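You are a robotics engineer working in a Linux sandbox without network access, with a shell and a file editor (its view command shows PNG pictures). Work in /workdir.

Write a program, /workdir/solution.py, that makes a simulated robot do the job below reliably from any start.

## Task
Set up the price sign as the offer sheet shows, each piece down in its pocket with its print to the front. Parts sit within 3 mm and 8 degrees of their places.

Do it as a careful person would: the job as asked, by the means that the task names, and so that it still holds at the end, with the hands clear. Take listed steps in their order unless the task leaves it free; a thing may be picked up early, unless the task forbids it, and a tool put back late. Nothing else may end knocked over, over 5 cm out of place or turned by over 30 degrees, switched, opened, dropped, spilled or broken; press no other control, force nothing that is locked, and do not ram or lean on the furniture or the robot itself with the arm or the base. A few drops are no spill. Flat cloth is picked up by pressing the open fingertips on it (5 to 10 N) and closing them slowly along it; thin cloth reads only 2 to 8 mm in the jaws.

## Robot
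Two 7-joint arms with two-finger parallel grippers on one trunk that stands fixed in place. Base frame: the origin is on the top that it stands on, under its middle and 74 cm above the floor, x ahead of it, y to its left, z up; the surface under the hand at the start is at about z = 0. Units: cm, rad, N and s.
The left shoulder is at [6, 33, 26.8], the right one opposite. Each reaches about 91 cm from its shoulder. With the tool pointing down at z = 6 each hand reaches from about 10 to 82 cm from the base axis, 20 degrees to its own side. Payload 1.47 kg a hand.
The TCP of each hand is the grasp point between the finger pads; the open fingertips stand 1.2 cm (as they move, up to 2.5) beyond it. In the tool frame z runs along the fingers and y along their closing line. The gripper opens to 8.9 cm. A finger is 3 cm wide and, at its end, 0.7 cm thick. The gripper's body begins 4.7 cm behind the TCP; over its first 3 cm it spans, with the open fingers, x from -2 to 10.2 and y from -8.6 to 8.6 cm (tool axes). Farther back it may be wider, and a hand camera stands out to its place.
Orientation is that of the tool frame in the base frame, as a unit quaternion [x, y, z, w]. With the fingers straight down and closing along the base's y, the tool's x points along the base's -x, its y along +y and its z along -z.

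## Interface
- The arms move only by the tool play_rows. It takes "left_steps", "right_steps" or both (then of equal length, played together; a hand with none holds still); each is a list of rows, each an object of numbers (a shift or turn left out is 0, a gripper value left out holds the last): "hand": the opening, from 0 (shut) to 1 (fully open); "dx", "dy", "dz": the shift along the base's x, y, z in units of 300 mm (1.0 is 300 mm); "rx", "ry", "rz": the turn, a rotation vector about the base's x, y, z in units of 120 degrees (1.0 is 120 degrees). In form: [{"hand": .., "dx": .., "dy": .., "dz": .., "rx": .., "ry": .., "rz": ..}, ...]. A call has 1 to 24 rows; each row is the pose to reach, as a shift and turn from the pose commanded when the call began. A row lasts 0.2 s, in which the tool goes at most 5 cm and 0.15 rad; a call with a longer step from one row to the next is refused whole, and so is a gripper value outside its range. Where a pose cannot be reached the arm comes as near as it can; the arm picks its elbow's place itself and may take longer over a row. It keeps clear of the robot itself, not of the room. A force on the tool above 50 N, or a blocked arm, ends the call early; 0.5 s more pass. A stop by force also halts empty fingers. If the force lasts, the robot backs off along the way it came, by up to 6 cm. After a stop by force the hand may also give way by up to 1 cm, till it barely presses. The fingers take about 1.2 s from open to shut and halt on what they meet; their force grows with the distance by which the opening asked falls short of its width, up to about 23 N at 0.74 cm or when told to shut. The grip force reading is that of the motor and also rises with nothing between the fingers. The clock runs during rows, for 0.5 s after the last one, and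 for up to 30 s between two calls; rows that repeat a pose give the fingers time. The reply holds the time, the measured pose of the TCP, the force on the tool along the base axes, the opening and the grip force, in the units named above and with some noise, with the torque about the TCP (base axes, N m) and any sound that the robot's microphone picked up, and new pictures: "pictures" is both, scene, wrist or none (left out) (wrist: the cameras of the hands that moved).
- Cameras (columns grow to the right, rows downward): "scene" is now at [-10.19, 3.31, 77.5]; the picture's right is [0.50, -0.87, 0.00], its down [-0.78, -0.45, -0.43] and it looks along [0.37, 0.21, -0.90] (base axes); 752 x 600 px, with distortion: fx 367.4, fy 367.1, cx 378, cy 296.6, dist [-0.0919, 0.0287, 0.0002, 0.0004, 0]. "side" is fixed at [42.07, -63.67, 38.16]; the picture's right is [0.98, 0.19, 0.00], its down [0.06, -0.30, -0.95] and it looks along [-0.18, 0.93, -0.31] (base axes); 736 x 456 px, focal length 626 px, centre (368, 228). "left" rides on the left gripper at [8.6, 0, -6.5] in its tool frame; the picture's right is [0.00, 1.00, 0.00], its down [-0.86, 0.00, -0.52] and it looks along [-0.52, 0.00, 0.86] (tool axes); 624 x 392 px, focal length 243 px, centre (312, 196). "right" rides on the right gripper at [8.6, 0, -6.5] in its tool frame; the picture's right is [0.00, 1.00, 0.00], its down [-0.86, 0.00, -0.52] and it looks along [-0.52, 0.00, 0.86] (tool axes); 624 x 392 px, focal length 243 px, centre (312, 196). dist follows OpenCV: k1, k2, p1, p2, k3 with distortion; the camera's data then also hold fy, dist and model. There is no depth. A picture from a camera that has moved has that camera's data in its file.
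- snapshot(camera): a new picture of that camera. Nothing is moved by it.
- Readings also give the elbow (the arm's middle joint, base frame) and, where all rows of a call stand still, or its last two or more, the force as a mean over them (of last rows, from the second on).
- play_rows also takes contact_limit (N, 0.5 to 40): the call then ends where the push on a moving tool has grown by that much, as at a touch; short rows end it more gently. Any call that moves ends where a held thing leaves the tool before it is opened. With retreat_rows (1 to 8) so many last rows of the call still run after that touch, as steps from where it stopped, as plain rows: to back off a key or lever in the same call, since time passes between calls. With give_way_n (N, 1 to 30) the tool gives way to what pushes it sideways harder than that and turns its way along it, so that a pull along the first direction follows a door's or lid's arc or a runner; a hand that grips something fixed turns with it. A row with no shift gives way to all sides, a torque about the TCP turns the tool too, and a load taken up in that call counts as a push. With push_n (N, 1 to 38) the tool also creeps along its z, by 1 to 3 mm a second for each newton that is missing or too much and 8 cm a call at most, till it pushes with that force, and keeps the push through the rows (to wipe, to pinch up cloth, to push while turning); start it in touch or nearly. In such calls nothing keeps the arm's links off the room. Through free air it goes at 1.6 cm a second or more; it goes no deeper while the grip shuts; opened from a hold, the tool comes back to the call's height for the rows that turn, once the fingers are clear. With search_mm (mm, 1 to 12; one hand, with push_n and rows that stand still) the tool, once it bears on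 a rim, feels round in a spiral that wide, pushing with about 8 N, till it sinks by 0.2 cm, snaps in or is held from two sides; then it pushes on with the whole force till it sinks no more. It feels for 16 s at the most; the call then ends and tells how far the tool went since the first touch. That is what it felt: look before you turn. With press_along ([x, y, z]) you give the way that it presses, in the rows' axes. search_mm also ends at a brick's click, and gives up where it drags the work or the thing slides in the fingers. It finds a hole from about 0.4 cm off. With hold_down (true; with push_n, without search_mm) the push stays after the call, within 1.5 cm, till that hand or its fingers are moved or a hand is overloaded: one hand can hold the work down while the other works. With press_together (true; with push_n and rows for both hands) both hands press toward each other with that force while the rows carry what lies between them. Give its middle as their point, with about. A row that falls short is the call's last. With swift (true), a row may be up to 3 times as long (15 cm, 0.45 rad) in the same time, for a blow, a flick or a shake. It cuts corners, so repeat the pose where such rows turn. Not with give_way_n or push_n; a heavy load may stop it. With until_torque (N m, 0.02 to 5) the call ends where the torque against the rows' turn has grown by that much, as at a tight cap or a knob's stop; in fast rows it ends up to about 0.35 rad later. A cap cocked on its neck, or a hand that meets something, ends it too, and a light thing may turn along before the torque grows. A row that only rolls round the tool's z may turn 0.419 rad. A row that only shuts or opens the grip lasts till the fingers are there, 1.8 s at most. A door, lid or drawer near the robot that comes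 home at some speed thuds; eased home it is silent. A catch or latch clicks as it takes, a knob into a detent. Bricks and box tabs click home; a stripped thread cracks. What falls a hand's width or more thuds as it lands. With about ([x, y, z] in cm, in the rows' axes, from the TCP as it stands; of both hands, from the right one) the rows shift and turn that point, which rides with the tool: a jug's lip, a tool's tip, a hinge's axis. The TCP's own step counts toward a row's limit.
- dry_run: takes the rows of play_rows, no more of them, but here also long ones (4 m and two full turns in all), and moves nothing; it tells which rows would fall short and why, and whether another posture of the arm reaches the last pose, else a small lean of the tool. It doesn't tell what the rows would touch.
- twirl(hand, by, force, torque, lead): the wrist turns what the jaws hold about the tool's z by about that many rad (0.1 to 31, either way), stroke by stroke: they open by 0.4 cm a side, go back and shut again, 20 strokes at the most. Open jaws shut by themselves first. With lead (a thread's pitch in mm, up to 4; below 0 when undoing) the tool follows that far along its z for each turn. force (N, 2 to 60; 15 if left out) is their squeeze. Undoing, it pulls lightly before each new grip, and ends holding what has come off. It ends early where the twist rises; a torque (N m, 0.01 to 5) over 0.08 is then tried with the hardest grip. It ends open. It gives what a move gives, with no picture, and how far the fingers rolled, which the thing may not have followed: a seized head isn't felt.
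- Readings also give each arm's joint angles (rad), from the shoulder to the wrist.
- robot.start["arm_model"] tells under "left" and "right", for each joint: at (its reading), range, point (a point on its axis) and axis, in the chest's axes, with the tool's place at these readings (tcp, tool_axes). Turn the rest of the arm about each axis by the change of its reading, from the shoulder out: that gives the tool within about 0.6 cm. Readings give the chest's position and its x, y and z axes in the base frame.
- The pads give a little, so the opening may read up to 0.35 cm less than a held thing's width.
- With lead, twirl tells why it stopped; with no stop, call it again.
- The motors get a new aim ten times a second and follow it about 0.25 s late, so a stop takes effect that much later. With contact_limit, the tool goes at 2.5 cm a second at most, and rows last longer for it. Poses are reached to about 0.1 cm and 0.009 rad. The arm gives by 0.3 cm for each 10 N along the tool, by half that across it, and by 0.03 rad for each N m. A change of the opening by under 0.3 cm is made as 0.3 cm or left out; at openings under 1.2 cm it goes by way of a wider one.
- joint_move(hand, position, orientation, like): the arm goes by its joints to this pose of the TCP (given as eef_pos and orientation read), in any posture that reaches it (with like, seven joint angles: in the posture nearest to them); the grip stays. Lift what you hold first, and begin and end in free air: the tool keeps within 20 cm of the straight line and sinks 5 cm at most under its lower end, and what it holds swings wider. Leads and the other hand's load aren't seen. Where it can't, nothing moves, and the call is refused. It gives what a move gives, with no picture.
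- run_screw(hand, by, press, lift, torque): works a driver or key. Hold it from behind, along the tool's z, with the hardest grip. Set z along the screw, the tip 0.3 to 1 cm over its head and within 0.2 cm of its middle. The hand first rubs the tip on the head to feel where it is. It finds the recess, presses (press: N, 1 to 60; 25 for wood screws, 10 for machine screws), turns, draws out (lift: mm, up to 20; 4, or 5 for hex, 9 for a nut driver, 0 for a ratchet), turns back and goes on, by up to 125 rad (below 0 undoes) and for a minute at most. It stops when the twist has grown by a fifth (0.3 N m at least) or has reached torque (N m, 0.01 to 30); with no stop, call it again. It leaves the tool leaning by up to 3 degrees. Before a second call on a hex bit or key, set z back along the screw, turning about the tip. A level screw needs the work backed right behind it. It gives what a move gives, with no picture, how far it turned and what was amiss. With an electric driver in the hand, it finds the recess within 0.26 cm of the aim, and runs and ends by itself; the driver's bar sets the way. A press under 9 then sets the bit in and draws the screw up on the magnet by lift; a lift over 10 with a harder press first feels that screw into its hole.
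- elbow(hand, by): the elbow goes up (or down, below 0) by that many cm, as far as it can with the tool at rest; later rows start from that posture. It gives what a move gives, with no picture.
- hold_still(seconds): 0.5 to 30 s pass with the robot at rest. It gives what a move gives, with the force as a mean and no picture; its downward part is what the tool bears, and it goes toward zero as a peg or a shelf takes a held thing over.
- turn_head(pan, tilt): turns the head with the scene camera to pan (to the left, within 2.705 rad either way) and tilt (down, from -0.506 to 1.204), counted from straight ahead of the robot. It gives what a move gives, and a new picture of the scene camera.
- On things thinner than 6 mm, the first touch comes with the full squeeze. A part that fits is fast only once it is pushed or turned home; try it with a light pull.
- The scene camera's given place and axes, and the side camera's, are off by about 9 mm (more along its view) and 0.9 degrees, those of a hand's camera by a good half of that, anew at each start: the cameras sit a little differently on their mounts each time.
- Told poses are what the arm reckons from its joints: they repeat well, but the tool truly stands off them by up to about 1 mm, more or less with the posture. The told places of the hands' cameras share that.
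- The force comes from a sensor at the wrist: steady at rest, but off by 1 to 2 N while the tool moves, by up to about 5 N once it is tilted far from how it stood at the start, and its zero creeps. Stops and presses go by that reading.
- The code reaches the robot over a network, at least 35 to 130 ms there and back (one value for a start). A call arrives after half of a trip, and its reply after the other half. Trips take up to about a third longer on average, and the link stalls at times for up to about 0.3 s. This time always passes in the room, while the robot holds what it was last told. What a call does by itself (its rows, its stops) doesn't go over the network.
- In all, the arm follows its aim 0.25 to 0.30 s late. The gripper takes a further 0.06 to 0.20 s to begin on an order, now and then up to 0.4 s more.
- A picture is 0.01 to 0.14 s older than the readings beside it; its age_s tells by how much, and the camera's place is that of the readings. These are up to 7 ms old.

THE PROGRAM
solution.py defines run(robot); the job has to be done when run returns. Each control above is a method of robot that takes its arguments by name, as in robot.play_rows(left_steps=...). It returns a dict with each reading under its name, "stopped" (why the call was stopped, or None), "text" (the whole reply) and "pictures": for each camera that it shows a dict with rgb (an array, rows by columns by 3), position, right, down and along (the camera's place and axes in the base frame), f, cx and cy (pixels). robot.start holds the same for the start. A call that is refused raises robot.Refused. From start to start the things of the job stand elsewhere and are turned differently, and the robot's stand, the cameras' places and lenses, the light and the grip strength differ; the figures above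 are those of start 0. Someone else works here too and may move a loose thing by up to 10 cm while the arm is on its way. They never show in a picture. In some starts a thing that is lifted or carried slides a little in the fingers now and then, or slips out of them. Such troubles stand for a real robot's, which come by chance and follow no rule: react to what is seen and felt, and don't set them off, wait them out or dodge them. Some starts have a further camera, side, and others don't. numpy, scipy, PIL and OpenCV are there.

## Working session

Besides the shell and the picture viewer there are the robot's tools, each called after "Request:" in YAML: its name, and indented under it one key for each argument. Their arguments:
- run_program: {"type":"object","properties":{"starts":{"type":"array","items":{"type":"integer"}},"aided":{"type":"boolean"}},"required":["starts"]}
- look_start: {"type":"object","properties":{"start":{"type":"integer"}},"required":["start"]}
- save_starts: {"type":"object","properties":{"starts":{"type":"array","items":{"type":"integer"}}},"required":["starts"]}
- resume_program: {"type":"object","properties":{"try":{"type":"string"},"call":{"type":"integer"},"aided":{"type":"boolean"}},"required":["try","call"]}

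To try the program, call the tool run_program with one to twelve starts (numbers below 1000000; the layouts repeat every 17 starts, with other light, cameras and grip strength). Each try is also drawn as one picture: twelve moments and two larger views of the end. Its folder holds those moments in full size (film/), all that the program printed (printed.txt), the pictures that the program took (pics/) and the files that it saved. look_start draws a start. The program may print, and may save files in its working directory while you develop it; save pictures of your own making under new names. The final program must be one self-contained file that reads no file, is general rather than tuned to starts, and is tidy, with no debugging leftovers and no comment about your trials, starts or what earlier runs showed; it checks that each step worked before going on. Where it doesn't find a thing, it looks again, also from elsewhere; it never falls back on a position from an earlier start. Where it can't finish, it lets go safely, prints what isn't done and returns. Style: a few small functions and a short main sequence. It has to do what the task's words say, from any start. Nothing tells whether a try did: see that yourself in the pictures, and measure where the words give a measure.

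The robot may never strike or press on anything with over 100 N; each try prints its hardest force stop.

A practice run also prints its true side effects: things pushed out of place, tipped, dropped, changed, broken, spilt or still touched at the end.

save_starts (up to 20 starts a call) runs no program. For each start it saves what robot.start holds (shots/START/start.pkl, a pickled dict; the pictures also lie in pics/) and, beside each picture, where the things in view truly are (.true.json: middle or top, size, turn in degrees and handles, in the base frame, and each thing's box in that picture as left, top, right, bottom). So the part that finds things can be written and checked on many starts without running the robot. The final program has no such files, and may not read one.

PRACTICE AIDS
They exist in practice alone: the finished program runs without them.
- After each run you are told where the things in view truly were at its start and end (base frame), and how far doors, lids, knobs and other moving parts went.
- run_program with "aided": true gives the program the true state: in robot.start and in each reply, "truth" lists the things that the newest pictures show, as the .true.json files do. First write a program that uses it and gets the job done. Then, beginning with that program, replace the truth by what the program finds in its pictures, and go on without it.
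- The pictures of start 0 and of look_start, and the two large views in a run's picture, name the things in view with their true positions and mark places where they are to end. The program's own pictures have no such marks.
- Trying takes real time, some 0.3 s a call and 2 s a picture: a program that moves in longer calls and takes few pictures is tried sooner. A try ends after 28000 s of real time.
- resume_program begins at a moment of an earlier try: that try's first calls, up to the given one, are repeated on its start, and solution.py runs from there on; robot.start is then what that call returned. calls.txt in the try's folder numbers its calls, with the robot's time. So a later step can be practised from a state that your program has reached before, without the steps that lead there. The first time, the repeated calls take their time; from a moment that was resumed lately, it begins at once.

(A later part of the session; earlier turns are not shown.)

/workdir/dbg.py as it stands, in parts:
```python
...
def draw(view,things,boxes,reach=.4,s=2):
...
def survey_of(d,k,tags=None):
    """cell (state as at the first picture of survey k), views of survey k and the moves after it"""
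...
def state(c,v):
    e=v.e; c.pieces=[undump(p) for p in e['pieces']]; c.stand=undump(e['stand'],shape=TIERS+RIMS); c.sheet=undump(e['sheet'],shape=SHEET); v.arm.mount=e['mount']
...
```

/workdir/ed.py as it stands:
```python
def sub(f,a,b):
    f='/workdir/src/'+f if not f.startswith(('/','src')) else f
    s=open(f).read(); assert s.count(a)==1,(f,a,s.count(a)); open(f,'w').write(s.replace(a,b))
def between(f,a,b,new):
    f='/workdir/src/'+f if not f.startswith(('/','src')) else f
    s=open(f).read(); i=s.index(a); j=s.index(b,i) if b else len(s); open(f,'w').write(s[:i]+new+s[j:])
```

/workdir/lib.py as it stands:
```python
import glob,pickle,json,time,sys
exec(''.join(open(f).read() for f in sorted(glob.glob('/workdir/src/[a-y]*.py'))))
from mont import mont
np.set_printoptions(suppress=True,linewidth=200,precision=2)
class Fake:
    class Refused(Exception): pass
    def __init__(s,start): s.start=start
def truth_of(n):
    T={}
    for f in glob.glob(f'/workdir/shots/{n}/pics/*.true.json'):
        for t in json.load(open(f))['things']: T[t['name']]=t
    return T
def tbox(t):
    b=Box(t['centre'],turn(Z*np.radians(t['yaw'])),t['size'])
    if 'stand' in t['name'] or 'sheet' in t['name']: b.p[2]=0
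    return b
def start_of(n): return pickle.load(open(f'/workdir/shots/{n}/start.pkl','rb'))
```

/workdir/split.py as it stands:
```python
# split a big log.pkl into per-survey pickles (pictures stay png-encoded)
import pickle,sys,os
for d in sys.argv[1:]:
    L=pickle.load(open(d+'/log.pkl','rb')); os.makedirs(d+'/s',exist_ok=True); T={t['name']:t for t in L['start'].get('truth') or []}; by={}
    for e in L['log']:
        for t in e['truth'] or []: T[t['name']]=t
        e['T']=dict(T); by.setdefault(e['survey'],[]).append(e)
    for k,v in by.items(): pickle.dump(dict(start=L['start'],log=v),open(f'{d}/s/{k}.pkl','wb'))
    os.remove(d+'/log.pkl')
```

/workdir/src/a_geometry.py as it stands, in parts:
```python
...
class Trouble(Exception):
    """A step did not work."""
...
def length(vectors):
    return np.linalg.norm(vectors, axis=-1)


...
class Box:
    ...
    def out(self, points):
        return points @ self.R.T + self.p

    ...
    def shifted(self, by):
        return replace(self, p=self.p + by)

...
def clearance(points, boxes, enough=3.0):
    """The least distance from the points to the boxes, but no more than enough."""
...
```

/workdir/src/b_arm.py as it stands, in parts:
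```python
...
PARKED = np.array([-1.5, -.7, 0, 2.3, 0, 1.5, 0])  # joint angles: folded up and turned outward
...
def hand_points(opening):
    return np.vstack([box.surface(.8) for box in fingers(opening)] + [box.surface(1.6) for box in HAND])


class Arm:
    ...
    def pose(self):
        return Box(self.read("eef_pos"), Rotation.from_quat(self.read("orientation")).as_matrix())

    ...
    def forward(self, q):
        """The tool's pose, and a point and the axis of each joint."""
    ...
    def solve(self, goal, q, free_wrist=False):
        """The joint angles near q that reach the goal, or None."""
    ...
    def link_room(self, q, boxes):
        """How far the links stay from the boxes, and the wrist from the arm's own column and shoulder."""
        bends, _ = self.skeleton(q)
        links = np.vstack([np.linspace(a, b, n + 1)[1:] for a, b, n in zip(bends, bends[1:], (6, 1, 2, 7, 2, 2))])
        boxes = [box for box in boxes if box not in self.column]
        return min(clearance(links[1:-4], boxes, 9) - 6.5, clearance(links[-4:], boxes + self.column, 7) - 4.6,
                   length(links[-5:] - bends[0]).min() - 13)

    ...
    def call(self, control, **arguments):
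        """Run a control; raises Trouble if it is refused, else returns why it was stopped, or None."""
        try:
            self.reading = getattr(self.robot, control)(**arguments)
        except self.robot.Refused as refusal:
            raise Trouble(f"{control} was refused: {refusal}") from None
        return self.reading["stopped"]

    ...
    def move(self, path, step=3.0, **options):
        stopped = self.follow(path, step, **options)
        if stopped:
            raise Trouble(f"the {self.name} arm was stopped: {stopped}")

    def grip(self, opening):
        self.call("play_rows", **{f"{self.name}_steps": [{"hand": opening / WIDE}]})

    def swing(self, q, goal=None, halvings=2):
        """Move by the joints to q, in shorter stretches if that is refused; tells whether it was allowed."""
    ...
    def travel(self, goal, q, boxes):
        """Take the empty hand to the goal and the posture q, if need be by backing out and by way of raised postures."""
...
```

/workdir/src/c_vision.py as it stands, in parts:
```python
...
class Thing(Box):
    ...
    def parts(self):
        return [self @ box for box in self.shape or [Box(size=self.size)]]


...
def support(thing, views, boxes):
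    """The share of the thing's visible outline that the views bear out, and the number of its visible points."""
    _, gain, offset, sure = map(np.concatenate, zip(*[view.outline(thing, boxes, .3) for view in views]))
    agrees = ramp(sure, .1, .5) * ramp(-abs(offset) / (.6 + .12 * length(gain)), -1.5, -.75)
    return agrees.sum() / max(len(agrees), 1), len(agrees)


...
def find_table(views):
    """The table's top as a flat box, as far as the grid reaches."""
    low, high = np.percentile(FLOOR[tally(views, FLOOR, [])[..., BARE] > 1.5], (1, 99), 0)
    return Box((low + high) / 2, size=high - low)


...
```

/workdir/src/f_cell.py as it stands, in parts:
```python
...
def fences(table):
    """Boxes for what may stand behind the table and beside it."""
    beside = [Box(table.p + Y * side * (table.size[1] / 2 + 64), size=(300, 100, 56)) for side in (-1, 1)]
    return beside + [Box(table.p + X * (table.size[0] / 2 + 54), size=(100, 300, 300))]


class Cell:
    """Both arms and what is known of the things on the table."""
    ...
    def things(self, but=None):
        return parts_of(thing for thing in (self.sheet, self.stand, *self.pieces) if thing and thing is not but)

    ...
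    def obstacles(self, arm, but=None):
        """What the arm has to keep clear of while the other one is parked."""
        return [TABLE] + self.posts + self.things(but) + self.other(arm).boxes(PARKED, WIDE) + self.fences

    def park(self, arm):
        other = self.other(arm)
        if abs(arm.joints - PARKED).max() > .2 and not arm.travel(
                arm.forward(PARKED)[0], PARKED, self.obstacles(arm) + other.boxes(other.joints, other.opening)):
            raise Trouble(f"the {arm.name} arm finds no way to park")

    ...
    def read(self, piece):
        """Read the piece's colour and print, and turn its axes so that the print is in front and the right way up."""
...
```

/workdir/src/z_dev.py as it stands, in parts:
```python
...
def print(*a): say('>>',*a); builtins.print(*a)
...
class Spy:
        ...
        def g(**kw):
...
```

```bash
cd /workdir; for s in 5 6 11; do echo == $s; cut -c1-210 runs/010_start$s/out.txt | grep -v '^>>'; done; python3 split.py runs/010_start*
```

```text
== 5
SURVEY 1 call 0 t 0
   REFUSED joint_move [22.12 41.01 12.5 ] [-2.1  -1.94  0.86  3.1   1.18  2.32  0.73] it found no way there; nothing moved
   REFUSED joint_move [22.12 41.01 12.5 ] [-2.1  -1.94  0.86  3.1   1.18  2.32  0.73] it found no way there; nothing moved
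   REFUSED joint_move [22.12 41.01 12.5 ] [-2.1  -1.94  0.86  3.1   1.18  2.32  0.73] it found no way there; nothing moved
   REFUSED joint_move [22.12 41.01 12.5 ] [-2.09 -1.93  0.86  3.1   1.18  2.31  0.73] it found no way there; nothing moved
   REFUSED joint_move [27.11 37.99 16.99] [-1.95 -1.72  0.74  2.98  1.17  2.24  0.76] it found no way there; nothing moved
   REFUSED joint_move [29.03 36.51 19.67] [-1.88 -1.61  0.68  2.92  1.16  2.21  0.78] it found no way there; nothing moved
  views 23 pieces 13 cpu 23 call 64 chosen juice four seven five cola two eight zero offer | 
 carry juice l up [0 0 1] > [0 0 1] [27.  12.3  4. ] w 1.4 lean 0 roll 0 cost -0.2 call 72 t 131.7
 carry four r up [0 0 1] > [0 0 1] [27.   4.9  4. ] w 1.4 lean 0 roll 9 cost 1.7 call 87 t 166.2
   residual [ 0.04  0.19 -0.01] [0.  2.4 2.3]
 carry seven l up [0 0 1] > [0 0 1] [27.  -0.3  4. ] w 1.4 lean 14 roll 0 cost 0.2 call 102 t 196.6
   STOPPED play_rows call 106 t 208.6 stopped in row 13 (left hand): the force on the tool changed by as muc
   STOPPED play_rows call 107 t 213.6 stopped in row 1 (left hand): it sank and bears again, or is held from two sides; the commanded pose is now the measured one
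   residual [ 0.03  0.23 -0.  ] [ 0.5 -0.2  1. ]
 carry five r up [0 0 1] > [0 0 1] [27.  -4.5  4. ] w 1.4 lean -14 roll 0 cost -0.0 call 118 t 231.9
 carry cola l up [0 0 1] > [0 0 1] [32.  12.3  8.2] w 1.4 lean 0 roll 0 cost -0.2 call 133 t 260.3
 carry two r up [0 0 1] > [0 0 1] [32.   4.9  8.2] w 1.4 lean 0 roll 0 cost -0.2 call 147 t 285.4
 carry eight r up [0 0 1] > [0 0 1] [32.  -0.3  8.2] w 1.4 lean 0 roll 0 cost -0.2 call 160 t 304.8
 carry zero r up [0 0 1] > [0 0 1] [32.  -4.5  8.2] w 1.4 lean 0 roll 0 cost -0.2 call 173 t 325.0
 carry offer l up [0 0 1] > [0 0 1] [37.   5.2 12.4] w 1.4 lean 0 roll 0 cost -0.2 call 187 t 347.8
   STOPPED play_rows call 188 t 352.9 stopped in row 23 (left hand): the held thing left the tool; the comma
SURVEY 2 call 190 t 355.8
  views 16 pieces 13 cpu 24 call 227 chosen juice four seven five cola two eight zero offer | offer err 0.12 up [0 0 1] UNREAD ->9 mis 0.30 off 11.36 180deg
 carry cola l up [0 0 1] > [0 0 1] [36.  42.   2.4] w 1.4 lean 0 roll 0 cost 0.1 call 235 t 470.8
SURVEY 3 call 240 t 480.9
  views 15 pieces 13 cpu 23 call 274 chosen juice four seven five cola two eight zero offer | offer err 0.11 up [0 0 1] UNREAD ->9 mis 0.30 off 11.42 26deg
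 carry cola l up [0 0 1] > [0 0 1] [32.1 12.3  8.2] w 1.4 lean 0 roll 0 cost -0.2 call 281 t 564.9
 carry cola l up [0 0 1] > [0 0 1] [36.  42.   2.4] w 1.4 lean 0 roll 0 cost 0.1 call 294 t 609.3
SURVEY 4 call 299 t 619.3
  views 14 pieces 12 cpu 30 call 330 chosen juice four seven five cola two eight zero NONE | four err 0.14 up [0 0 1] ->2 mis 0.28 off 0.11 1deg
 carry cola l up [0 0 1] > [0 0 1] [32.  12.3  8.2] w 1.4 lean 0 roll 0 cost -0.2 call 338 t 698.5
SURVEY 5 call 344 t 709.1
  views 14 pieces 12 cpu 23 call 375 chosen juice four seven five cola two eight zero NONE | juice err 0.14 up [0 0 1] ->1 mis 0.07 off 0.20 1deg | four err 0.07 up [0 0 1] ->2 mis 0.19 off 0.08 0deg
SURVEY 6 call 375 t 747.5
  views 15 pieces 13 cpu 16 call 410 chosen juice four seven five cola two eight zero offer | five err 0.13 up [0 0 1] ->4 mis 0.15 off 0.07 1deg | offer err 0.15 up [0 0 1] UNREAD ->9 mis 0.30 off 11.39 26deg
 carry two r up [0 0 1] > [0 0 1] [ 29.  -14.    2.4] w 1.4 lean 0 roll 0 cost 0.1 call 418 t 873.6
SURVEY 7 call 423 t 884.4
  views 15 pieces 13 cpu 28 call 458 chosen juice four seven five cola two eight zero offer | five err 0.13 up [0 0 1] ->4 mis 0.16 off 0.04 1deg | offer err 0.16 up [0 0 1] UNREAD ->9 mis 0.30 off 11.42 27deg
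 carry two r up [0 0 1] > [0 0 1] [32.   4.9  8.2] w 1.4 lean 0 roll 0 cost -0.2 call 466 t 975.0
 carry two r up [0 0 1] > [0 0 1] [ 29.  -14.    2.4] w 1.4 lean 0 roll 0 cost 0.1 call 479 t 1015.8
   STOPPED play_rows call 480 t 1019.7 stopped in row 17 (right hand): the held thing left the tool; the comm
SURVEY 8 call 482 t 1022.6
  views 16 pieces 13 cpu 22 call 520 chosen juice four seven five cola two eight zero offer | offer err 0.12 up [0 0 1] UNREAD ->9 mis 0.30 off 11.42 179deg | two err 0.10 up [ 0 -1  0] ->6 mis 0.07 off 30.97 1
 carry two l up [ 0 -1  0] > [0 0 1] [ 29.  -14.    2.4] w 3.2 lean 29 roll 0 cost 0.9 call 528 t 1114.6
SURVEY 9 call 534 t 1131.0
  views 16 pieces 13 cpu 34 call 571 chosen juice four seven five cola two eight zero offer | offer err 0.15 up [0 0 1] UNREAD ->9 mis 0.30 off 11.40 27deg
 carry two r up [0 0 1] > [0 0 1] [32.   4.9  8.2] w 1.4 lean 0 roll 0 cost -0.2 call 579 t 1229.4
 carry cola l up [0 0 1] > [0 0 1] [36.  42.   2.4] w 1.4 lean 0 roll 0 cost 0.1 call 593 t 1278.2
SURVEY 10 call 598 t 1288.3
  views 15 pieces 13 cpu 27 call 632 chosen juice four seven five cola two eight zero offer | offer err 0.14 up [0 0 1] UNREAD ->9 mis 0.30 off 11.41 27deg
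 carry cola l up [0 0 1] > [0 0 1] [32.  12.3  8.2] w 1.4 lean 0 roll 0 cost -0.2 call 639 t 1374.7
 carry eight r up [0 0 1] > [0 0 1] [ 29.  -14.    2.4] w 1.4 lean 0 roll 0 cost 0.1 call 653 t 1424.0
   STOPPED play_rows call 655 t 1432.2 stopped in row 13 (right hand): the force on the tool changed by as mu
SURVEY 11 call 658 t 1435.1
  views 15 pieces 13 cpu 19 call 693 chosen juice four seven five cola two eight zero offer | juice err 0.09 up [0 0 1] ->1 mis 0.11 off 0.21 1deg | offer err 0.15 up [0 0 1] UNREAD ->9 mis 0.30 off 11.42 27deg
 carry eight r up [0 0 1] > [0 0 1] [32.  -0.3  8.2] w 1.4 lean 0 roll 0 cost -0.2 call 701 t 1514.2
   residual [0.01 0.01 0.2 ] [-2.5 -2.8  6.7]
SURVEY 12 call 707 t 1524.9
  views 15 pieces 13 cpu 23 call 742 chosen juice four seven five cola two eight zero offer | offer err 0.12 up [0 0 1] UNREAD ->9 mis 0.30 off 11.42 180deg
END t 1600.2 cpu 446
== 6
SURVEY 1 call 0 t 0
   REFUSED joint_move [19.46 46.45 11.87] [-2.42 -1.33  0.85  3.1   1.17  1.98  0.52] it found no way there; nothing moved
   REFUSED joint_move [19.46 46.45 11.87] [-2.42 -1.33  0.85  3.1   1.17  1.98  0.52] it found no way there; nothing moved
   REFUSED joint_move [19.46 46.45 11.87] [-2.42 -1.33  0.85  3.1   1.17  1.98  0.52] it found no way there; nothing moved
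   REFUSED joint_move [19.46 46.45 11.87] [-2.42 -1.33  0.85  3.1   1.17  1.97  0.52] it found no way there; nothing moved
   REFUSED joint_move [19.46 46.45 11.87] [-2.42 -1.33  0.85  3.1   1.17  1.97  0.52] it found no way there; nothing moved
   REFUSED joint_move [21.04 45.91 13.58] [-2.29 -1.25  0.77  3.04  1.1   1.91  0.5 ] it found no way there; nothing moved
   REFUSED joint_move [ 24.77 -40.38  17.64] [-1.51 -1.28  0.25  3.1   0.87  1.65  1.07] it found no way there; nothing moved
   REFUSED joint_move [ 24.77 -40.38  17.64] [-1.51 -1.28  0.25  3.1   0.87  1.65  1.07] it found no way there; nothing moved
   REFUSED joint_move [ 24.77 -40.38  17.64] [-1.51 -1.28  0.25  3.1   0.87  1.65  1.07] it found no way there; nothing moved
   REFUSED joint_move [ 24.77 -40.38  17.64] [-1.51 -1.28  0.25  3.1   0.87  1.65  1.07] it found no way there; nothing moved
   REFUSED joint_move [ 24.77 -40.38  17.64] [-1.51 -1.28  0.25  3.1   0.87  1.65  1.07] it found no way there; nothing moved
   REFUSED joint_move [ 24.77 -40.38  17.64] [-1.51 -1.28  0.25  3.1   0.87  1.65  1.07] it found no way there; nothing moved
   REFUSED joint_move [ 24.77 -40.38  17.64] [-1.51 -1.28  0.25  3.1   0.87  1.65  1.06] it found no way there; nothing moved
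   REFUSED joint_move [ 24.77 -40.38  17.64] [-1.51 -1.28  0.25  3.1   0.87  1.65  1.06] it found no way there; nothing moved
   REFUSED joint_move [ 25.62 -40.62  19.59] [-1.46 -1.24  0.22  3.04  0.85  1.63  1.07] it found no way there; nothing moved
  views 24 pieces 13 cpu 27 call 82 chosen juice four seven five cola two eight zero offer | offer err 0.18 up [0 0 1] UNREAD ->9 mis 0.30 off 11.37 7deg
 carry juice l up [0 0 1] > [0 0 1] [27.  17.4  4. ] w 1.4 lean 0 roll 0 cost -0.2 call 90 t 143.3
 carry four r up [0 0 1] > [0 0 1] [27. 10.  4.] w 1.4 lean 0 roll 0 cost -0.2 call 105 t 170.3
 carry seven r up [0 0 1] > [0 0 1] [27.   4.8  4. ] w 1.4 lean 0 roll 0 cost -0.2 call 118 t 190.4
   residual [0.01 0.12 0.38] [-1.4 -3.   9.2]
 carry five r up [0 0 1] > [0 0 1] [26.9  0.6  4. ] w 1.4 lean 0 roll 0 cost -0.2 call 132 t 214.0
 carry cola l up [0 0 1] > [0 0 1] [32.  17.4  8.2] w 1.4 lean 0 roll 0 cost -0.2 call 146 t 236.6
 carry two l up [0 0 1] > [0 0 1] [32.  10.   8.2] w 1.4 lean 0 roll 0 cost -0.2 call 160 t 262.9
   STOPPED play_rows call 161 t 267.6 stopped in row 21 (left hand): the held thing left the tool; the comma
SURVEY 2 call 163 t 270.2
  views 16 pieces 13 cpu 22 call 200 chosen juice four seven five cola two eight zero offer | zero err 0.22 up [0 0 1] ->8 mis 0.06 off 32.47 80deg | offer err 0.15 up [0 0 1] UNREAD ->9 mis 0.30 off 11.40 173d
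 carry two r up [1 0 0] > [0 0 1] [ 43.  -14.    2.4] w 1.4 lean -45 roll 0 cost 1.1 call 207 t 361.0
   STOPPED play_rows call 210 t 372.3 stopped in row 12 (right hand): the force on the tool changed by as mu
SURVEY 3 call 213 t 374.9
  views 15 pieces 13 cpu 24 call 248 chosen juice four seven five cola two eight zero offer | zero err 0.20 up [0 0 1] ->8 mis 0.07 off 32.45 80deg | offer err 0.14 up [0 0 1] UNREAD ->9 mis 0.30 off 11.40 7deg
 carry two r up [0 0 1] > [0 0 1] [31.9 10.   8.2] w 1.4 lean 0 roll 0 cost -0.2 call 256 t 459.0
 carry eight r up [0 0 1] > [0 0 1] [31.9  4.7  8.2] w 1.4 lean 0 roll 0 cost -0.2 call 270 t 480.6
 carry zero r up [0 0 1] > [0 0 1] [31.9  0.5  8.2] w 1.4 lean 0 roll 0 cost -0.2 call 283 t 500.2
 carry offer r up [0 0 1] > [0 0 1] [ 43.  -35.    2.4] w 1.4 lean 0 roll -20 cost 2.9 call 296 t 530.7
   STOPPED play_rows call 297 t 534.0 stopped in row 15 (right hand): the held thing left the tool; the comm
SURVEY 4 call 299 t 536.7
  views 15 pieces 13 cpu 21 call 333 chosen juice four seven five cola two eight zero offer | offer err 0.13 up [0 0 1] UNREAD ->9 mis 0.30 off 17.31 140deg
 carry offer r up [0 0 1] > [0 0 1] [ 43.  -35.    2.4] w 1.4 lean -14 roll 0 cost 0.4 call 340 t 606.3
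   STOPPED play_rows call 343 t 617.8 stopped in row 12 (right hand): the force on the tool changed by as mu
SURVEY 5 call 346 t 620.2
  views 15 pieces 13 cpu 23 call 380 chosen juice four seven five cola two eight zero offer | juice err 0.11 up [0 0 1] ->1 mis 0.03 off 0.22 0deg
 carry offer r up [0 0 1] > [0 0 1] [36.9 10.4 12.4] w 1.4 lean 0 roll 0 cost -0.2 call 387 t 698.5
   STOPPED play_rows call 389 t 705.5 stopped in row 6 (right hand): the held thing left the tool; the comma
SURVEY 6 call 391 t 708.1
  views 14 pieces 13 cpu 27 call 423 chosen juice four seven five cola two eight zero offer | tea err 0.20 up [0 0 1] | offer err 0.05 up [ 0 -1  0] ->9 mis 0.06 off 29.37 91deg
 carry offer r up [ 0 -1  0] > [1 0 0] [ 43.  -35.    8.5] w 4.8 lean 29 roll 0 cost 1.4 call 430 t 784.7
   STOPPED play_rows call 433 t 795.6 stopped in row 13 (right hand): the force on the tool changed by as mu
SURVEY 7 call 436 t 799.0
  views 14 pieces 13 cpu 17 call 468 chosen juice four seven five cola two eight zero offer | tea err 0.21 up [0 0 1] | offer err 0.04 up [1 0 0] ->9 mis 0.06 off 45.85 90deg
SURVEY 8 call 475 t 865.1
  views 15 pieces 13 cpu 20 call 509 chosen juice four seven five cola two eight zero offer | offer err 0.03 up [1 0 0] ->9 mis 0.03 off 45.85 90deg
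SURVEY 9 call 516 t 943.3
  views 15 pieces 13 cpu 30 call 550 chosen juice four seven five cola two eight zero NONE | offer err 3.84 up [1 0 0]
SURVEY 10 call 550 t 1016.3
  views 14 pieces 13 cpu 21 call 582 chosen juice four seven five cola two eight zero NONE | offer err 3.86 up [1 0 0]
SURVEY 11 call 582 t 1060.2
  views 14 pieces 13 cpu 19 call 614 chosen juice four seven five cola two eight zero NONE | juice err 0.17 up [0 0 1] ->1 mis 0.03 off 0.20 1deg | offer err 3.92 up [1 0 0]
SURVEY 12 call 614 t 1122.6
  views 14 pieces 13 cpu 25 call 646 chosen juice four seven five cola two eight zero NONE | offer err 3.84 up [1 0 0]
END t 1203.8 cpu 294
== 11
SURVEY 1 call 0 t 0
   REFUSED joint_move [ -9.05 -32.43  17.64] [-2.83 -0.52  0.07  2.72 -0.23  1.6  -0.35] it found no way there; nothing moved
  views 27 pieces 13 cpu 29 call 65 chosen juice four seven five cola two eight zero offer | 
   REFUSED joint_move [43.86 -2.89 15.28] [ 0.67  0.13 -0.    2.11 -0.    0.9  -0.56] it found no way there; nothing moved
 carry juice r up [0 0 1] > [0 0 1] [22.  -7.7  4. ] w 1.4 lean 0 roll 0 cost -0.2 call 74 t 146.7
   STOPPED play_rows call 78 t 157.5 stopped in row 12 (right hand): the force on the tool changed by as mu
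   STOPPED play_rows call 79 t 160.2 stopped in row 1 (right hand): it sank and bears again, or is held from two sides; the commanded pose is now the measured one
   residual [-0.05 -0.09  0.37] [ 0.5 -0.4 -0.1]
 carry four r up [0 0 1] > [0 0 1] [ 22. -15.   4.] w 1.4 lean 0 roll 0 cost -0.2 call 89 t 172.7
   STOPPED play_rows call 92 t 181.9 stopped in row 12 (right hand): the force on the tool changed by as mu
   residual [ 0.01 -0.02  0.3 ] [ 0.  -0.8 -0.1]
 carry seven r up [0 0 1] > [0 0 1] [ 22.  -20.2   4. ] w 1.4 lean 0 roll 0 cost -0.2 call 102 t 194.3
   SHORT right hand would fall short: row 12, 13, 14, 15, 16, 17, 18 (row 12: the arm would meet the robot's body; short by 2.0 cm and 0.0 rad; another posture of the arm reaches the last pose)
 carry five r up [0 0 1] > [0 0 1] [ 22.  -24.4   4. ] w 1.4 lean 0 roll -9 cost 1.2 call 118 t 228.4
   STOPPED play_rows call 124 t 256.2 stopped in row 24 (right hand): the force on the tool changed by as mu
SURVEY 2 call 126 t 258.9
  views 15 pieces 13 cpu 19 call 160 chosen juice four seven five cola two eight zero offer | 
   SHORT right hand would fall short: row 8, 9, 10, 11, 12, 13, 14, 15, 16, 17, 18 (row 8: the arm would meet the robot's body; short by 1.7 cm and 0.07 rad; another posture of the arm reaches the last pose)
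 carry five r up [0 0 1] > [0 0 1] [ 22.1 -24.5   4. ] w 1.4 lean 0 roll -9 cost 1.2 call 169 t 339.3
 carry cola l up [0 0 1] > [0 0 1] [27.  -7.7  8.2] w 1.4 lean 0 roll 0 cost -0.2 call 183 t 365.5
 carry two r up [0 0 1] > [0 0 1] [ 27.1 -15.    8.2] w 1.4 lean 29 roll 0 cost 0.4 call 198 t 397.0
 carry eight r up [0 0 1] > [0 0 1] [ 27.1 -20.3   8.2] w 1.4 lean 0 roll 0 cost -0.2 call 212 t 422.7
 carry zero r up [0 0 1] > [0 0 1] [ 27.1 -24.5   8.2] w 1.4 lean 0 roll 0 cost -0.2 call 226 t 449.2
 carry offer l up [0 0 1] > [0 0 1] [ 32.1 -14.7  12.4] w 1.4 lean 0 roll 0 cost -0.2 call 240 t 472.9
   STOPPED play_rows call 241 t 477.2 stopped in row 19 (left hand): the held thing left the tool; the comma
SURVEY 3 call 243 t 480.1
  views 14 pieces 13 cpu 22 call 274 chosen juice four seven five cola two eight zero offer | offer err 0.07 up [0 1 0] UNREAD ->9 mis 0.30 off 35.59 158deg
 carry juice r up [0 0 1] > [0 0 1] [ 36.  -42.    2.4] w 1.4 lean -45 roll 0 cost 1.5 call 281 t 557.6
   STOPPED play_rows call 283 t 564.2 stopped in row 4 (right hand): the held thing left the tool; the comma
SURVEY 4 call 285 t 566.9
   REFUSED joint_move [ 28.72 -36.63  17.64] [-1.88 -1.81  0.67  3.1   1.31  2.28  1.08] it found no way there; nothing moved
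   REFUSED joint_move [ 22.88 -39.24  27.3 ] [-1.65 -1.24  0.31  2.7   0.67  1.98  0.69] it found no way there; nothing moved
   REFUSED joint_move [ 22.88 -39.24  27.3 ] [-1.65 -1.24  0.31  2.7   0.67  1.98  0.69] it found no way there; nothing moved
   REFUSED joint_move [ 28.72 -36.63  17.64] [-1.88 -1.81  0.67  3.1   1.31  2.28  1.08] it found no way there; nothing moved
   REFUSED joint_move [ 28.72 -36.63  17.64] [-1.88 -1.81  0.67  3.1   1.31  2.28  1.08] it found no way there; nothing moved
   REFUSED joint_move [ 28.72 -36.63  17.64] [-1.88 -1.81  0.67  3.1   1.31  2.28  1.08] it found no way there; nothing moved
   REFUSED joint_move [ 28.72 -36.63  17.64] [-1.89 -1.82  0.67  3.1   1.31  2.3   1.08] it found no way there; nothing moved
   REFUSED joint_move [ 28.72 -36.63  17.64] [-1.89 -1.82  0.67  3.1   1.31  2.3   1.08] it found no way there; nothing moved
   REFUSED joint_move [ 29.74 -35.28  19.61] [-1.78 -1.7   0.61  3.04  1.26  2.2   1.09] it found no way there; nothing moved
  views 15 pieces 13 cpu 25 call 334 chosen juice four seven five cola two eight zero offer | offer err 0.06 up [0 1 0] UNREAD ->9 mis 0.30 off 35.54 158deg
 carry juice l up [0 0 1] > [0 0 1] [22.1 -7.7  4. ] w 1.4 lean -45 roll -9 cost 2.6 call 343 t 685.9
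 carry water r up [0 0 1] > [0 0 1] [ 36.  -42.    2.4] w 1.4 lean 0 roll 0 cost -0.2 call 358 t 715.4
   STOPPED play_rows call 361 t 727.5 stopped in row 13 (right hand): the force on the tool changed by as mu
SURVEY 5 call 364 t 730.2
  views 14 pieces 13 cpu 25 call 396 chosen juice four seven five cola two eight zero offer | offer err 0.09 up [0 1 0] UNREAD ->9 mis 0.30 off 35.56 158deg
SURVEY 6 call 396 t 773.3
  views 14 pieces 13 cpu 17 call 428 chosen juice four seven five cola two eight zero offer | offer err 0.08 up [0 1 0] UNREAD ->9 mis 0.30 off 35.55 158deg
SURVEY 7 call 428 t 836.5
  views 14 pieces 13 cpu 21 call 460 chosen juice four seven five cola two eight zero offer | offer err 0.08 up [0 1 0] UNREAD ->9 mis 0.30 off 35.53 158deg
SURVEY 8 call 460 t 896.9
  views 14 pieces 13 cpu 19 call 492 chosen juice four seven five cola two eight zero offer | offer err 0.08 up [0 1 0] UNREAD ->9 mis 0.30 off 35.55 94deg
SURVEY 9 call 492 t 957.2
  views 14 pieces 13 cpu 20 call 524 chosen juice four seven five cola two eight zero offer | offer err 0.08 up [0 1 0] UNREAD ->9 mis 0.30 off 35.53 158deg
SURVEY 10 call 524 t 1018.0
  views 14 pieces 13 cpu 16 call 556 chosen juice four seven five cola two eight zero offer | offer err 0.09 up [0 1 0] UNREAD ->9 mis 0.30 off 35.59 94deg
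SURVEY 11 call 556 t 1077.1
  views 14 pieces 13 cpu 22 call 588 chosen juice four seven five cola two eight zero offer | offer err 0.10 up [0 1 0] UNREAD ->9 mis 0.30 off 35.54 158deg
 carry water r up [0 0 1] > [0 0 1] [27.5  6.4  2.4] w 1.4 lean 0 roll 0 cost -0.2 call 595 t 1167.8
SURVEY 12 call 601 t 1181.8
   STOPPED joint_move call 603 t 1184.3 stopped (right hand): the force on the tool passed its limit at 80 N (
END t 1187.0 cpu 278
```

```bash
cd /workdir; sed -n '596,606p' runs/010_start11/calls.txt | cut -c1-330; ls runs/010_start11 runs/010_start11/film
```

```text
runs/010_start11:
calls.txt
film
film.png
out.txt
pics
printed.txt
s
solution.py

runs/010_start11/film:
00_0s.png
01_39s.png
02_85s.png
03_124s.png
04_182s.png
05_260s.png
06_339s.png
07_479s.png
08_681s.png
09_918s.png
10_1039s.png
11_1187s.png
```

View /workdir/runs/010_start11/film.png

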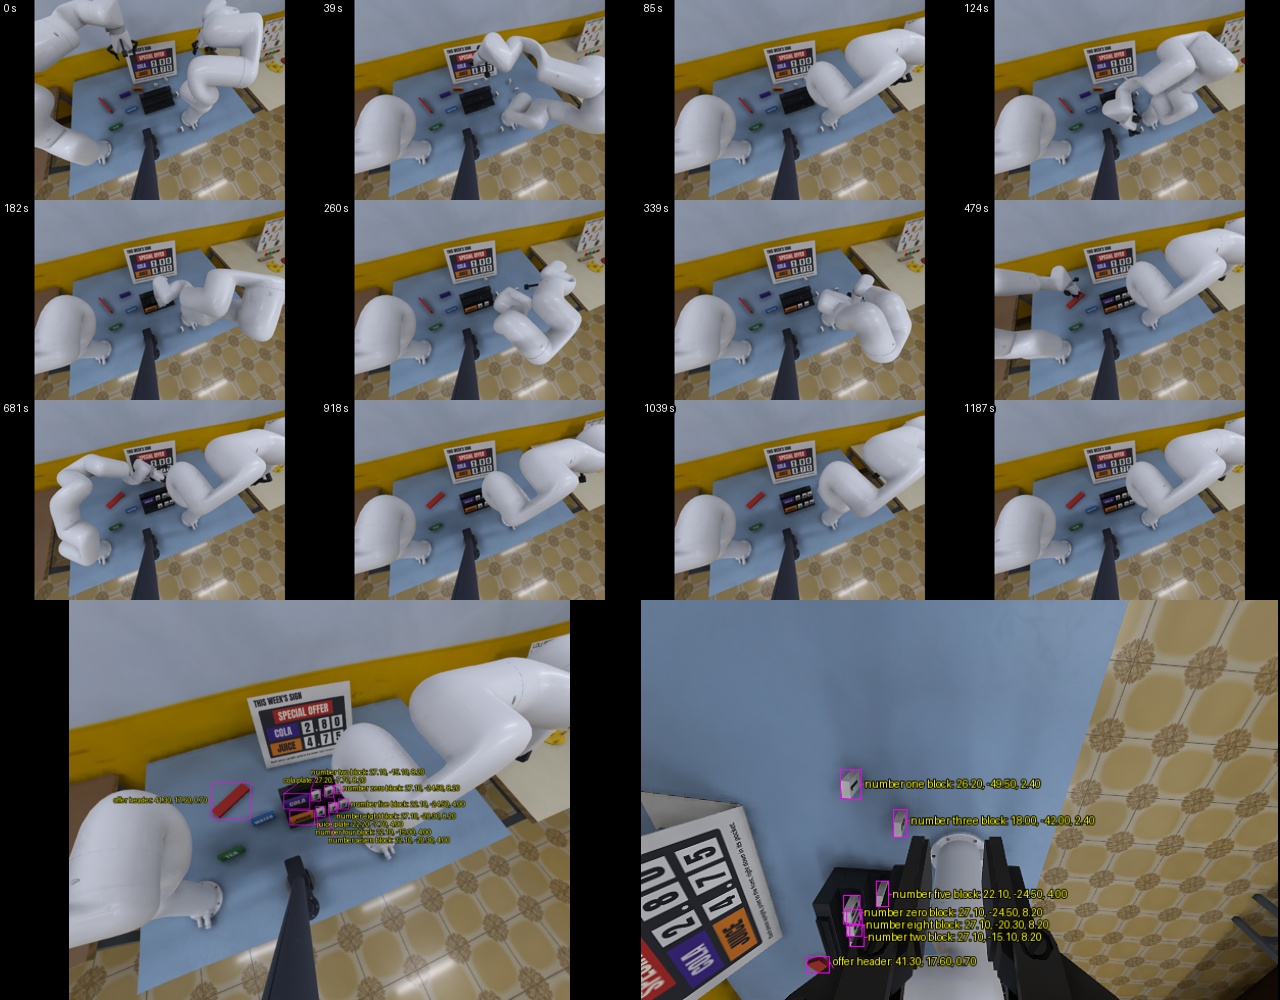

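```bash
cd /workdir; tail -n 9 runs/010_start11/calls.txt | cut -c1-300; export OMP_NUM_THREADS=1; cat > t34.py <<'E'
from dbg import *
c,V=survey_of('runs/010_start11',11)
v=V[-1]; state(c,v); a=v.arm; print(v.tag,a.name,v.e['q'],v.e['oq'],v.tool.p)
c.table=find_table([x for x in V if x.tag=='look_round']); c.fences=fences(c.table); print(c.table.p,c.table.size,c.sheet.p)
q0=v.e['q']
for s in np.linspace(0,1,15):
    q=q0+(PARKED-q0)*s; t=a.forward(q)[0]; h=t.out(hand_points(2.4))
    print('%.2f'%s,t.p,t.R[:,2],'sheet %.1f'%clearance(h,c.sheet.parts(),20),'link %.1f'%a.link_room(q,c.obstacles(a)))
E
timeout 300 python3 t34.py
```

```text
585 1173.2 s play_rows
586 1176.1 s play_rows
587 1179.1 s play_rows
588 1180.4 s play_rows
589 1181.8 s play_rows
590 1181.9 s snapshot
591 1182.8 s play_rows
592 1184.3 s joint_move
593 1187.0 s joint_move
transfer right [ 0.26  0.05  0.82  2.25 -0.05  0.86 -0.54] [-1.54 -0.7   0.02  2.3   0.02  1.5  -0.02] [27.49  6.36 14.82]
[32.5  -7.75  0.25] [ 84.  122.5   0. ] [ 60.17 -21.88   0.  ]
0.00 [27.47  6.37 14.86] [ 0. -0. -1.] sheet 20.0 link 2.4
0.07 [34.12  0.83 16.02] [ 0.03 -0.04 -1.  ] sheet 19.9 link 2.4
0.14 [39.41 -5.71 17.36] [ 0.03 -0.07 -1.  ] sheet 15.3 link 2.4
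0.21 [ 43.21 -12.95  18.84] [ 0.03 -0.1  -0.99] sheet 12.0 link 2.4
0.29 [ 45.43 -20.56  20.42] [ 0.02 -0.12 -0.99] sheet 8.6 link 2.4
0.36 [ 46.09 -28.2   22.07] [-0.   -0.14 -0.99] sheet 6.9 link 2.4
0.43 [ 45.24 -35.57  23.74] [-0.02 -0.15 -0.99] sheet 7.1 link 2.4
0.50 [ 43.03 -42.39  25.42] [-0.05 -0.14 -0.99] sheet 9.0 link 2.4
0.57 [ 39.64 -48.4   27.06] [-0.06 -0.13 -0.99] sheet 13.4 link 2.4
0.64 [ 35.28 -53.43  28.64] [-0.07 -0.12 -0.99] sheet 20.0 link 2.4
0.71 [ 30.22 -57.35  30.14] [-0.08 -0.1  -0.99] sheet 20.0 link 2.4
0.79 [ 24.7  -60.07  31.54] [-0.07 -0.08 -0.99] sheet 20.0 link 2.4
0.86 [ 19.   -61.58  32.82] [-0.05 -0.06 -1.  ] sheet 20.0 link 2.4
0.93 [ 13.37 -61.91  33.97] [-0.03 -0.04 -1.  ] sheet 20.0 link 2.4
1.00 [  8.02 -61.17  34.99] [ 0.   -0.04 -1.  ] sheet 20.0 link 2.4
```

```bash
cd /workdir; cat > solution.py <<'E'
def run(robot):
    print(robot.start["text"][:900])
    for c in ("scene","right"): robot.snapshot(camera=c)
E
```

```text
(no output)
```

Request:
resume_program:
  try: "runs/010_start11"
  call: 592

```text
start 11: the program ran to its end; ended at 1163 s after 2 calls; force stops 0; side effects: none; picture: runs/011_start11/film.png
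truly, at the start (base frame, cm): offer header middle [38.3, 25.7, 2.4], turned 27.0 degrees; cola plate middle [42.3, 8.5, 2.4], turned 96.0 degrees; number two block middle [0.2, -23.2, 2.4], turned 178.0 degrees; number eight block middle [44.8, -28.9, 2.4], turned 30.0 degrees; number zero block middle [27.6, -31.9, 2.4], turned -177.0 degrees; juice plate middle [43.9, -2.9, 2.4], turned -110.0 degrees; number four block middle [35.9, -48.5, 2.4], turned -20.0 degrees; number seven block middle [42.3, -18.5, 2.4], turned 61.0 degrees; number five block middle [9.0, -50.7, 2.4], turned -126.0 degrees; number one block middle [26.2, -49.5, 2.4], turned -93.0 degrees; offer sheet middle [60.0, -21.9, 13.3], turned -95.0 degrees; number three block middle [18.0, -42.0, 2.4], turned -90.0 degrees; price sign stand middle [27.0, -14.7, 5.5], turned -90.0 degrees; water plate middle [27.5, 6.5, 2.4], turned -85.0 degrees
truly, at the end (base frame, cm): offer header middle [40.4, 16.6, 2.4], turned 129.0 degrees; cola plate middle [27.1, -7.6, 8.2], turned -90.0 degrees; number two block middle [27.1, -15.0, 8.2], turned -90.0 degrees; number eight block middle [27.0, -20.2, 8.2], turned -90.0 degrees; number zero block middle [27.1, -24.4, 8.2], turned -90.0 degrees; juice plate middle [39.4, -34.7, 2.4], turned -90.0 degrees; number four block middle [22.0, -14.9, 4.0], turned -90.0 degrees; number seven block middle [22.0, -20.2, 4.0], turned -90.0 degrees; number five block middle [22.1, -24.4, 4.0], turned -90.0 degrees; number three block middle [18.0, -42.0, 2.4], turned -90.0 degrees; number one block middle [26.2, -49.5, 2.4], turned -93.0 degrees
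t: 1162.6
left_eef_pos: [8.06, 61.1, 34.99]
left_orientation: [0.731, 0.682, 0.017, -0.013]
left_force: [-0.1, 0.3, -0.1]
left_ft_torque: [-0.05, -0.01, 0.0]
left_grip_width: 8.83
left_finger_force: 0.1
left_joint angles: [-1.536, -0.702, 0.024, 2.3, 0.019, 1.501, -0.019]
left_elbow: [5.6, 18.1, 52.6]
right_eef_pos: [7.95, -61.18, 35.02]
right_orientation: [0.731, -0.682, 0.017, 0.014]
right_force: [0.9, 0.8, -1.3]
right_ft_torque: [-0.14, 0.12, -0.02]
right_grip_width: 2.39
right_finger_force: 0.0
right_joint angles: [-1.541, -0.7, 0.024, 2.3, 0.019, 1.499, -0.021]
right_elbow: [5.7, -18.1, 52.6]
chest position: [-0.0, -0.02, 26.79]
chest axes: [[1.0, -0.0001, 0.0], [0.0001, 1.0, 0.0], [0.0, 0.0, 1.0]]
head pan, tilt: [-0.351, 1.07]
```

```bash
cd /workdir; cat src/[a-y]*.py > solution.py; cat >> solution.py <<'E'

def run(robot):
    np.set_printoptions(suppress=True,linewidth=200,precision=2)
    c=Cell(robot); L,R=c.arms
    c.park(L)
    q=np.array([0.26,0.05,0.82,2.25,-0.05,0.86,-0.54]); g=R.forward(q)[0]
    up=g.shifted(Z*15); R.swing(R.solve(up,q),up); R.grip(2.4); R.move([g]); print(R.joints,R.pose.p,R.reading['t'])
    try: R.swing(PARKED,halvings=0)
    except Trouble as e: print(e)
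    print(R.joints,R.pose.p,R.read('force'),R.reading['t'])
    for k in ('scene','right'): robot.snapshot(camera=k)
E
```

```text
(no output)
```

Request:
run_program:
  starts: [11]
  aided: true

```text
start 11: the program ran to its end; ended at 15 s after 7 calls; force stops 0; side effects: none; picture: runs/012_start11/film.png
truly, at the start (base frame, cm): offer header middle [38.3, 25.7, 2.4], turned 27.0 degrees; cola plate middle [42.3, 8.5, 2.4], turned 96.0 degrees; number two block middle [0.2, -23.2, 2.4], turned 178.0 degrees; number eight block middle [44.8, -28.9, 2.4], turned 30.0 degrees; number zero block middle [27.6, -31.9, 2.4], turned -177.0 degrees; juice plate middle [43.9, -2.9, 2.4], turned -110.0 degrees; number four block middle [35.9, -48.5, 2.4], turned -20.0 degrees; number seven block middle [42.3, -18.5, 2.4], turned 61.0 degrees; number five block middle [9.0, -50.7, 2.4], turned -126.0 degrees; number one block middle [26.2, -49.5, 2.4], turned -93.0 degrees; offer sheet middle [60.0, -21.9, 13.3], turned -95.0 degrees; number three block middle [18.0, -42.0, 2.4], turned -90.0 degrees; price sign stand middle [27.0, -14.7, 5.5], turned -90.0 degrees; water plate middle [27.5, 6.5, 2.4], turned -85.0 degrees
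truly, at the end (base frame, cm): offer header middle [38.3, 25.7, 2.4], turned 27.0 degrees; cola plate middle [42.3, 8.5, 2.4], turned 96.0 degrees; number two block middle [0.2, -23.2, 2.4], turned 178.0 degrees; number eight block middle [44.8, -28.9, 2.4], turned 30.0 degrees; number zero block middle [27.6, -31.9, 2.4], turned -177.0 degrees; juice plate middle [43.9, -2.9, 2.4], turned -110.0 degrees; number four block middle [35.9, -48.5, 2.4], turned -20.0 degrees; number seven block middle [42.3, -18.5, 2.4], turned 61.0 degrees; number five block middle [9.0, -50.7, 2.4], turned -126.0 degrees; number one block middle [26.2, -49.5, 2.4], turned -93.0 degrees; number three block middle [18.0, -42.0, 2.4], turned -90.0 degrees
[ 0.18  0.06  0.9   2.25 -0.06  0.86 -0.53] [27.29  6.4  14.66] 11.5
[-1.53 -0.7   0.02  2.3   0.02  1.5  -0.02] [  8.04 -61.18  34.98] [ 0.3  0.  -0.4] 15.0
```

```bash
cd /workdir; export OMP_NUM_THREADS=1; python3 - <<'E'
from ed import *
between('b_arm.py','    def swing(','    def travel(','''    def swing(self, q, goal=None):
        """Move by the joints to q, in stretches so short that the robot needs no detour; tells whether it was allowed."""
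        track = np.array([self.forward(step)[0].p for step in np.linspace(self.joints, q, 9)])
        if length(track - np.linspace(track[0], track[-1], 9)).max() > 12 or track[:, 2].min() < track[[0, -1], 2].min() - 3:
            return self.swing((self.joints + q) / 2) and self.swing(q, goal)
        goal = goal or self.forward(q)[0]
        try:
            stopped = self.call("joint_move", hand=self.name, position=goal.p.tolist(), like=q.tolist(),
                                orientation=Rotation.from_matrix(goal.R).as_quat().tolist())
        except Trouble:
            return False
        if stopped:
            raise Trouble(f"the {self.name} arm was stopped: {stopped}")
        return True

''')
E
grep -h REFUSED runs/009_*/out.txt runs/010_*/out.txt | awk -F'[][]' '{print $2" | "$4}' | sort | uniq | awk -F'|' '!s[substr($1,1,9)]++' | head -40
cat > t35.py <<'E'
from dbg import *
c,V=survey_of('runs/010_start6',7)
print([v.tag for v in V][-3:]); v=V[-1]
for v in V:
    if v.tag=='take':
        state(c,v); p=[p for p in c.pieces if p.size[0]>10][0]; print(p.p,v.T['offer header']['centre'],v.tool.p,v.tool.R[:,2],support(p,[v],c.things(p)))
        cv2.imwrite('/tmp/z.png',draw(v,[p],c.things(p),.3,1))
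E
timeout 300 python3 t35.py
```

```text
  0.9  -12.23  25.07 |  0.19 -1.52  0.41  2.85  0.95  2.14  1.08
  0.91 -12.23  25.08 |  0.19 -1.51  0.41  2.85  0.95  2.13  1.08
  0.92 -12.22  25.08 |  0.2  -1.51  0.41  2.85  0.95  2.13  1.08
  0.93 -12.22  25.05 |  0.19 -1.51  0.41  2.85  0.95  2.13  1.08
  0.97 -12.25  25.05 |  0.19 -1.51  0.41  2.85  0.95  2.13  1.08
  1.65 -13.8   24.04 |  0.25 -1.52  0.41  2.85  0.86  2.09  0.95
  2.64 -15.41  23.16 |  0.3  -1.52  0.41  2.85  0.77  2.04  0.82
  5.92 -15.66  16.14 |  0.08 -1.86  0.54  3.1   0.95  2.14  1.07
 -9.05 -32.43  17.64 | -2.83 -0.52  0.07  2.72 -0.23  1.6  -0.35
 22.88 -39.24  27.3  | -1.65 -1.24  0.31  2.7   0.67  1.98  0.69
 24.77 -40.38  17.64 | -1.51 -1.28  0.25  3.1   0.87  1.65  1.06
 24.78 -40.37  17.64 | -1.51 -1.28  0.26  3.1   0.87  1.66  1.06
 25.62 -40.62  19.59 | -1.46 -1.24  0.22  3.04  0.85  1.63  1.07
 25.67 -40.5   19.61 | -1.46 -1.22  0.22  3.04  0.85  1.64  1.07
 28.72 -36.63  17.64 | -1.88 -1.81  0.67  3.1   1.31  2.28  1.08
 29.74 -35.28  19.61 | -1.78 -1.7   0.61  3.04  1.26  2.2   1.09
10.92 54.96 33.   | -1.4  -0.73 -0.01  2.34  0.06  1.69  0.38
13.01  0.67 17.64 |  1.26 -0.82  0.25  3.1   1.04  0.27  2.13
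19.46 46.45 11.87 | -2.42 -1.33  0.85  3.1   1.17  1.97  0.52
19.91 44.95 17.64 | -1.77 -1.25  0.11  3.1   0.72  1.64  1.04
21.04 45.91 13.58 | -2.29 -1.25  0.77  3.04  1.1   1.91  0.5 
21.11 44.43 19.37 | -1.64 -1.15  0.08  3.02  0.7   1.62  1.02
22.12 41.01 12.5  | -2.09 -1.93  0.86  3.1   1.18  2.31  0.73
27.11 37.99 16.99 | -1.95 -1.72  0.74  2.98  1.17  2.24  0.76
29.03 36.51 19.67 | -1.88 -1.61  0.68  2.92  1.16  2.21  0.78
43.86 -2.89 15.28 |  0.67  0.13 -0.    2.11 -0.    0.9  -0.56
['look_round', 'look_round', 'take']
[ 42.96 -35.01   8.5 ] [43.0, -35.0, 8.5] [ 42.9  -32.89  21.82] [ 0.02 -0.87 -0.5 ] (np.float64(0.380748769696232), 78)
```

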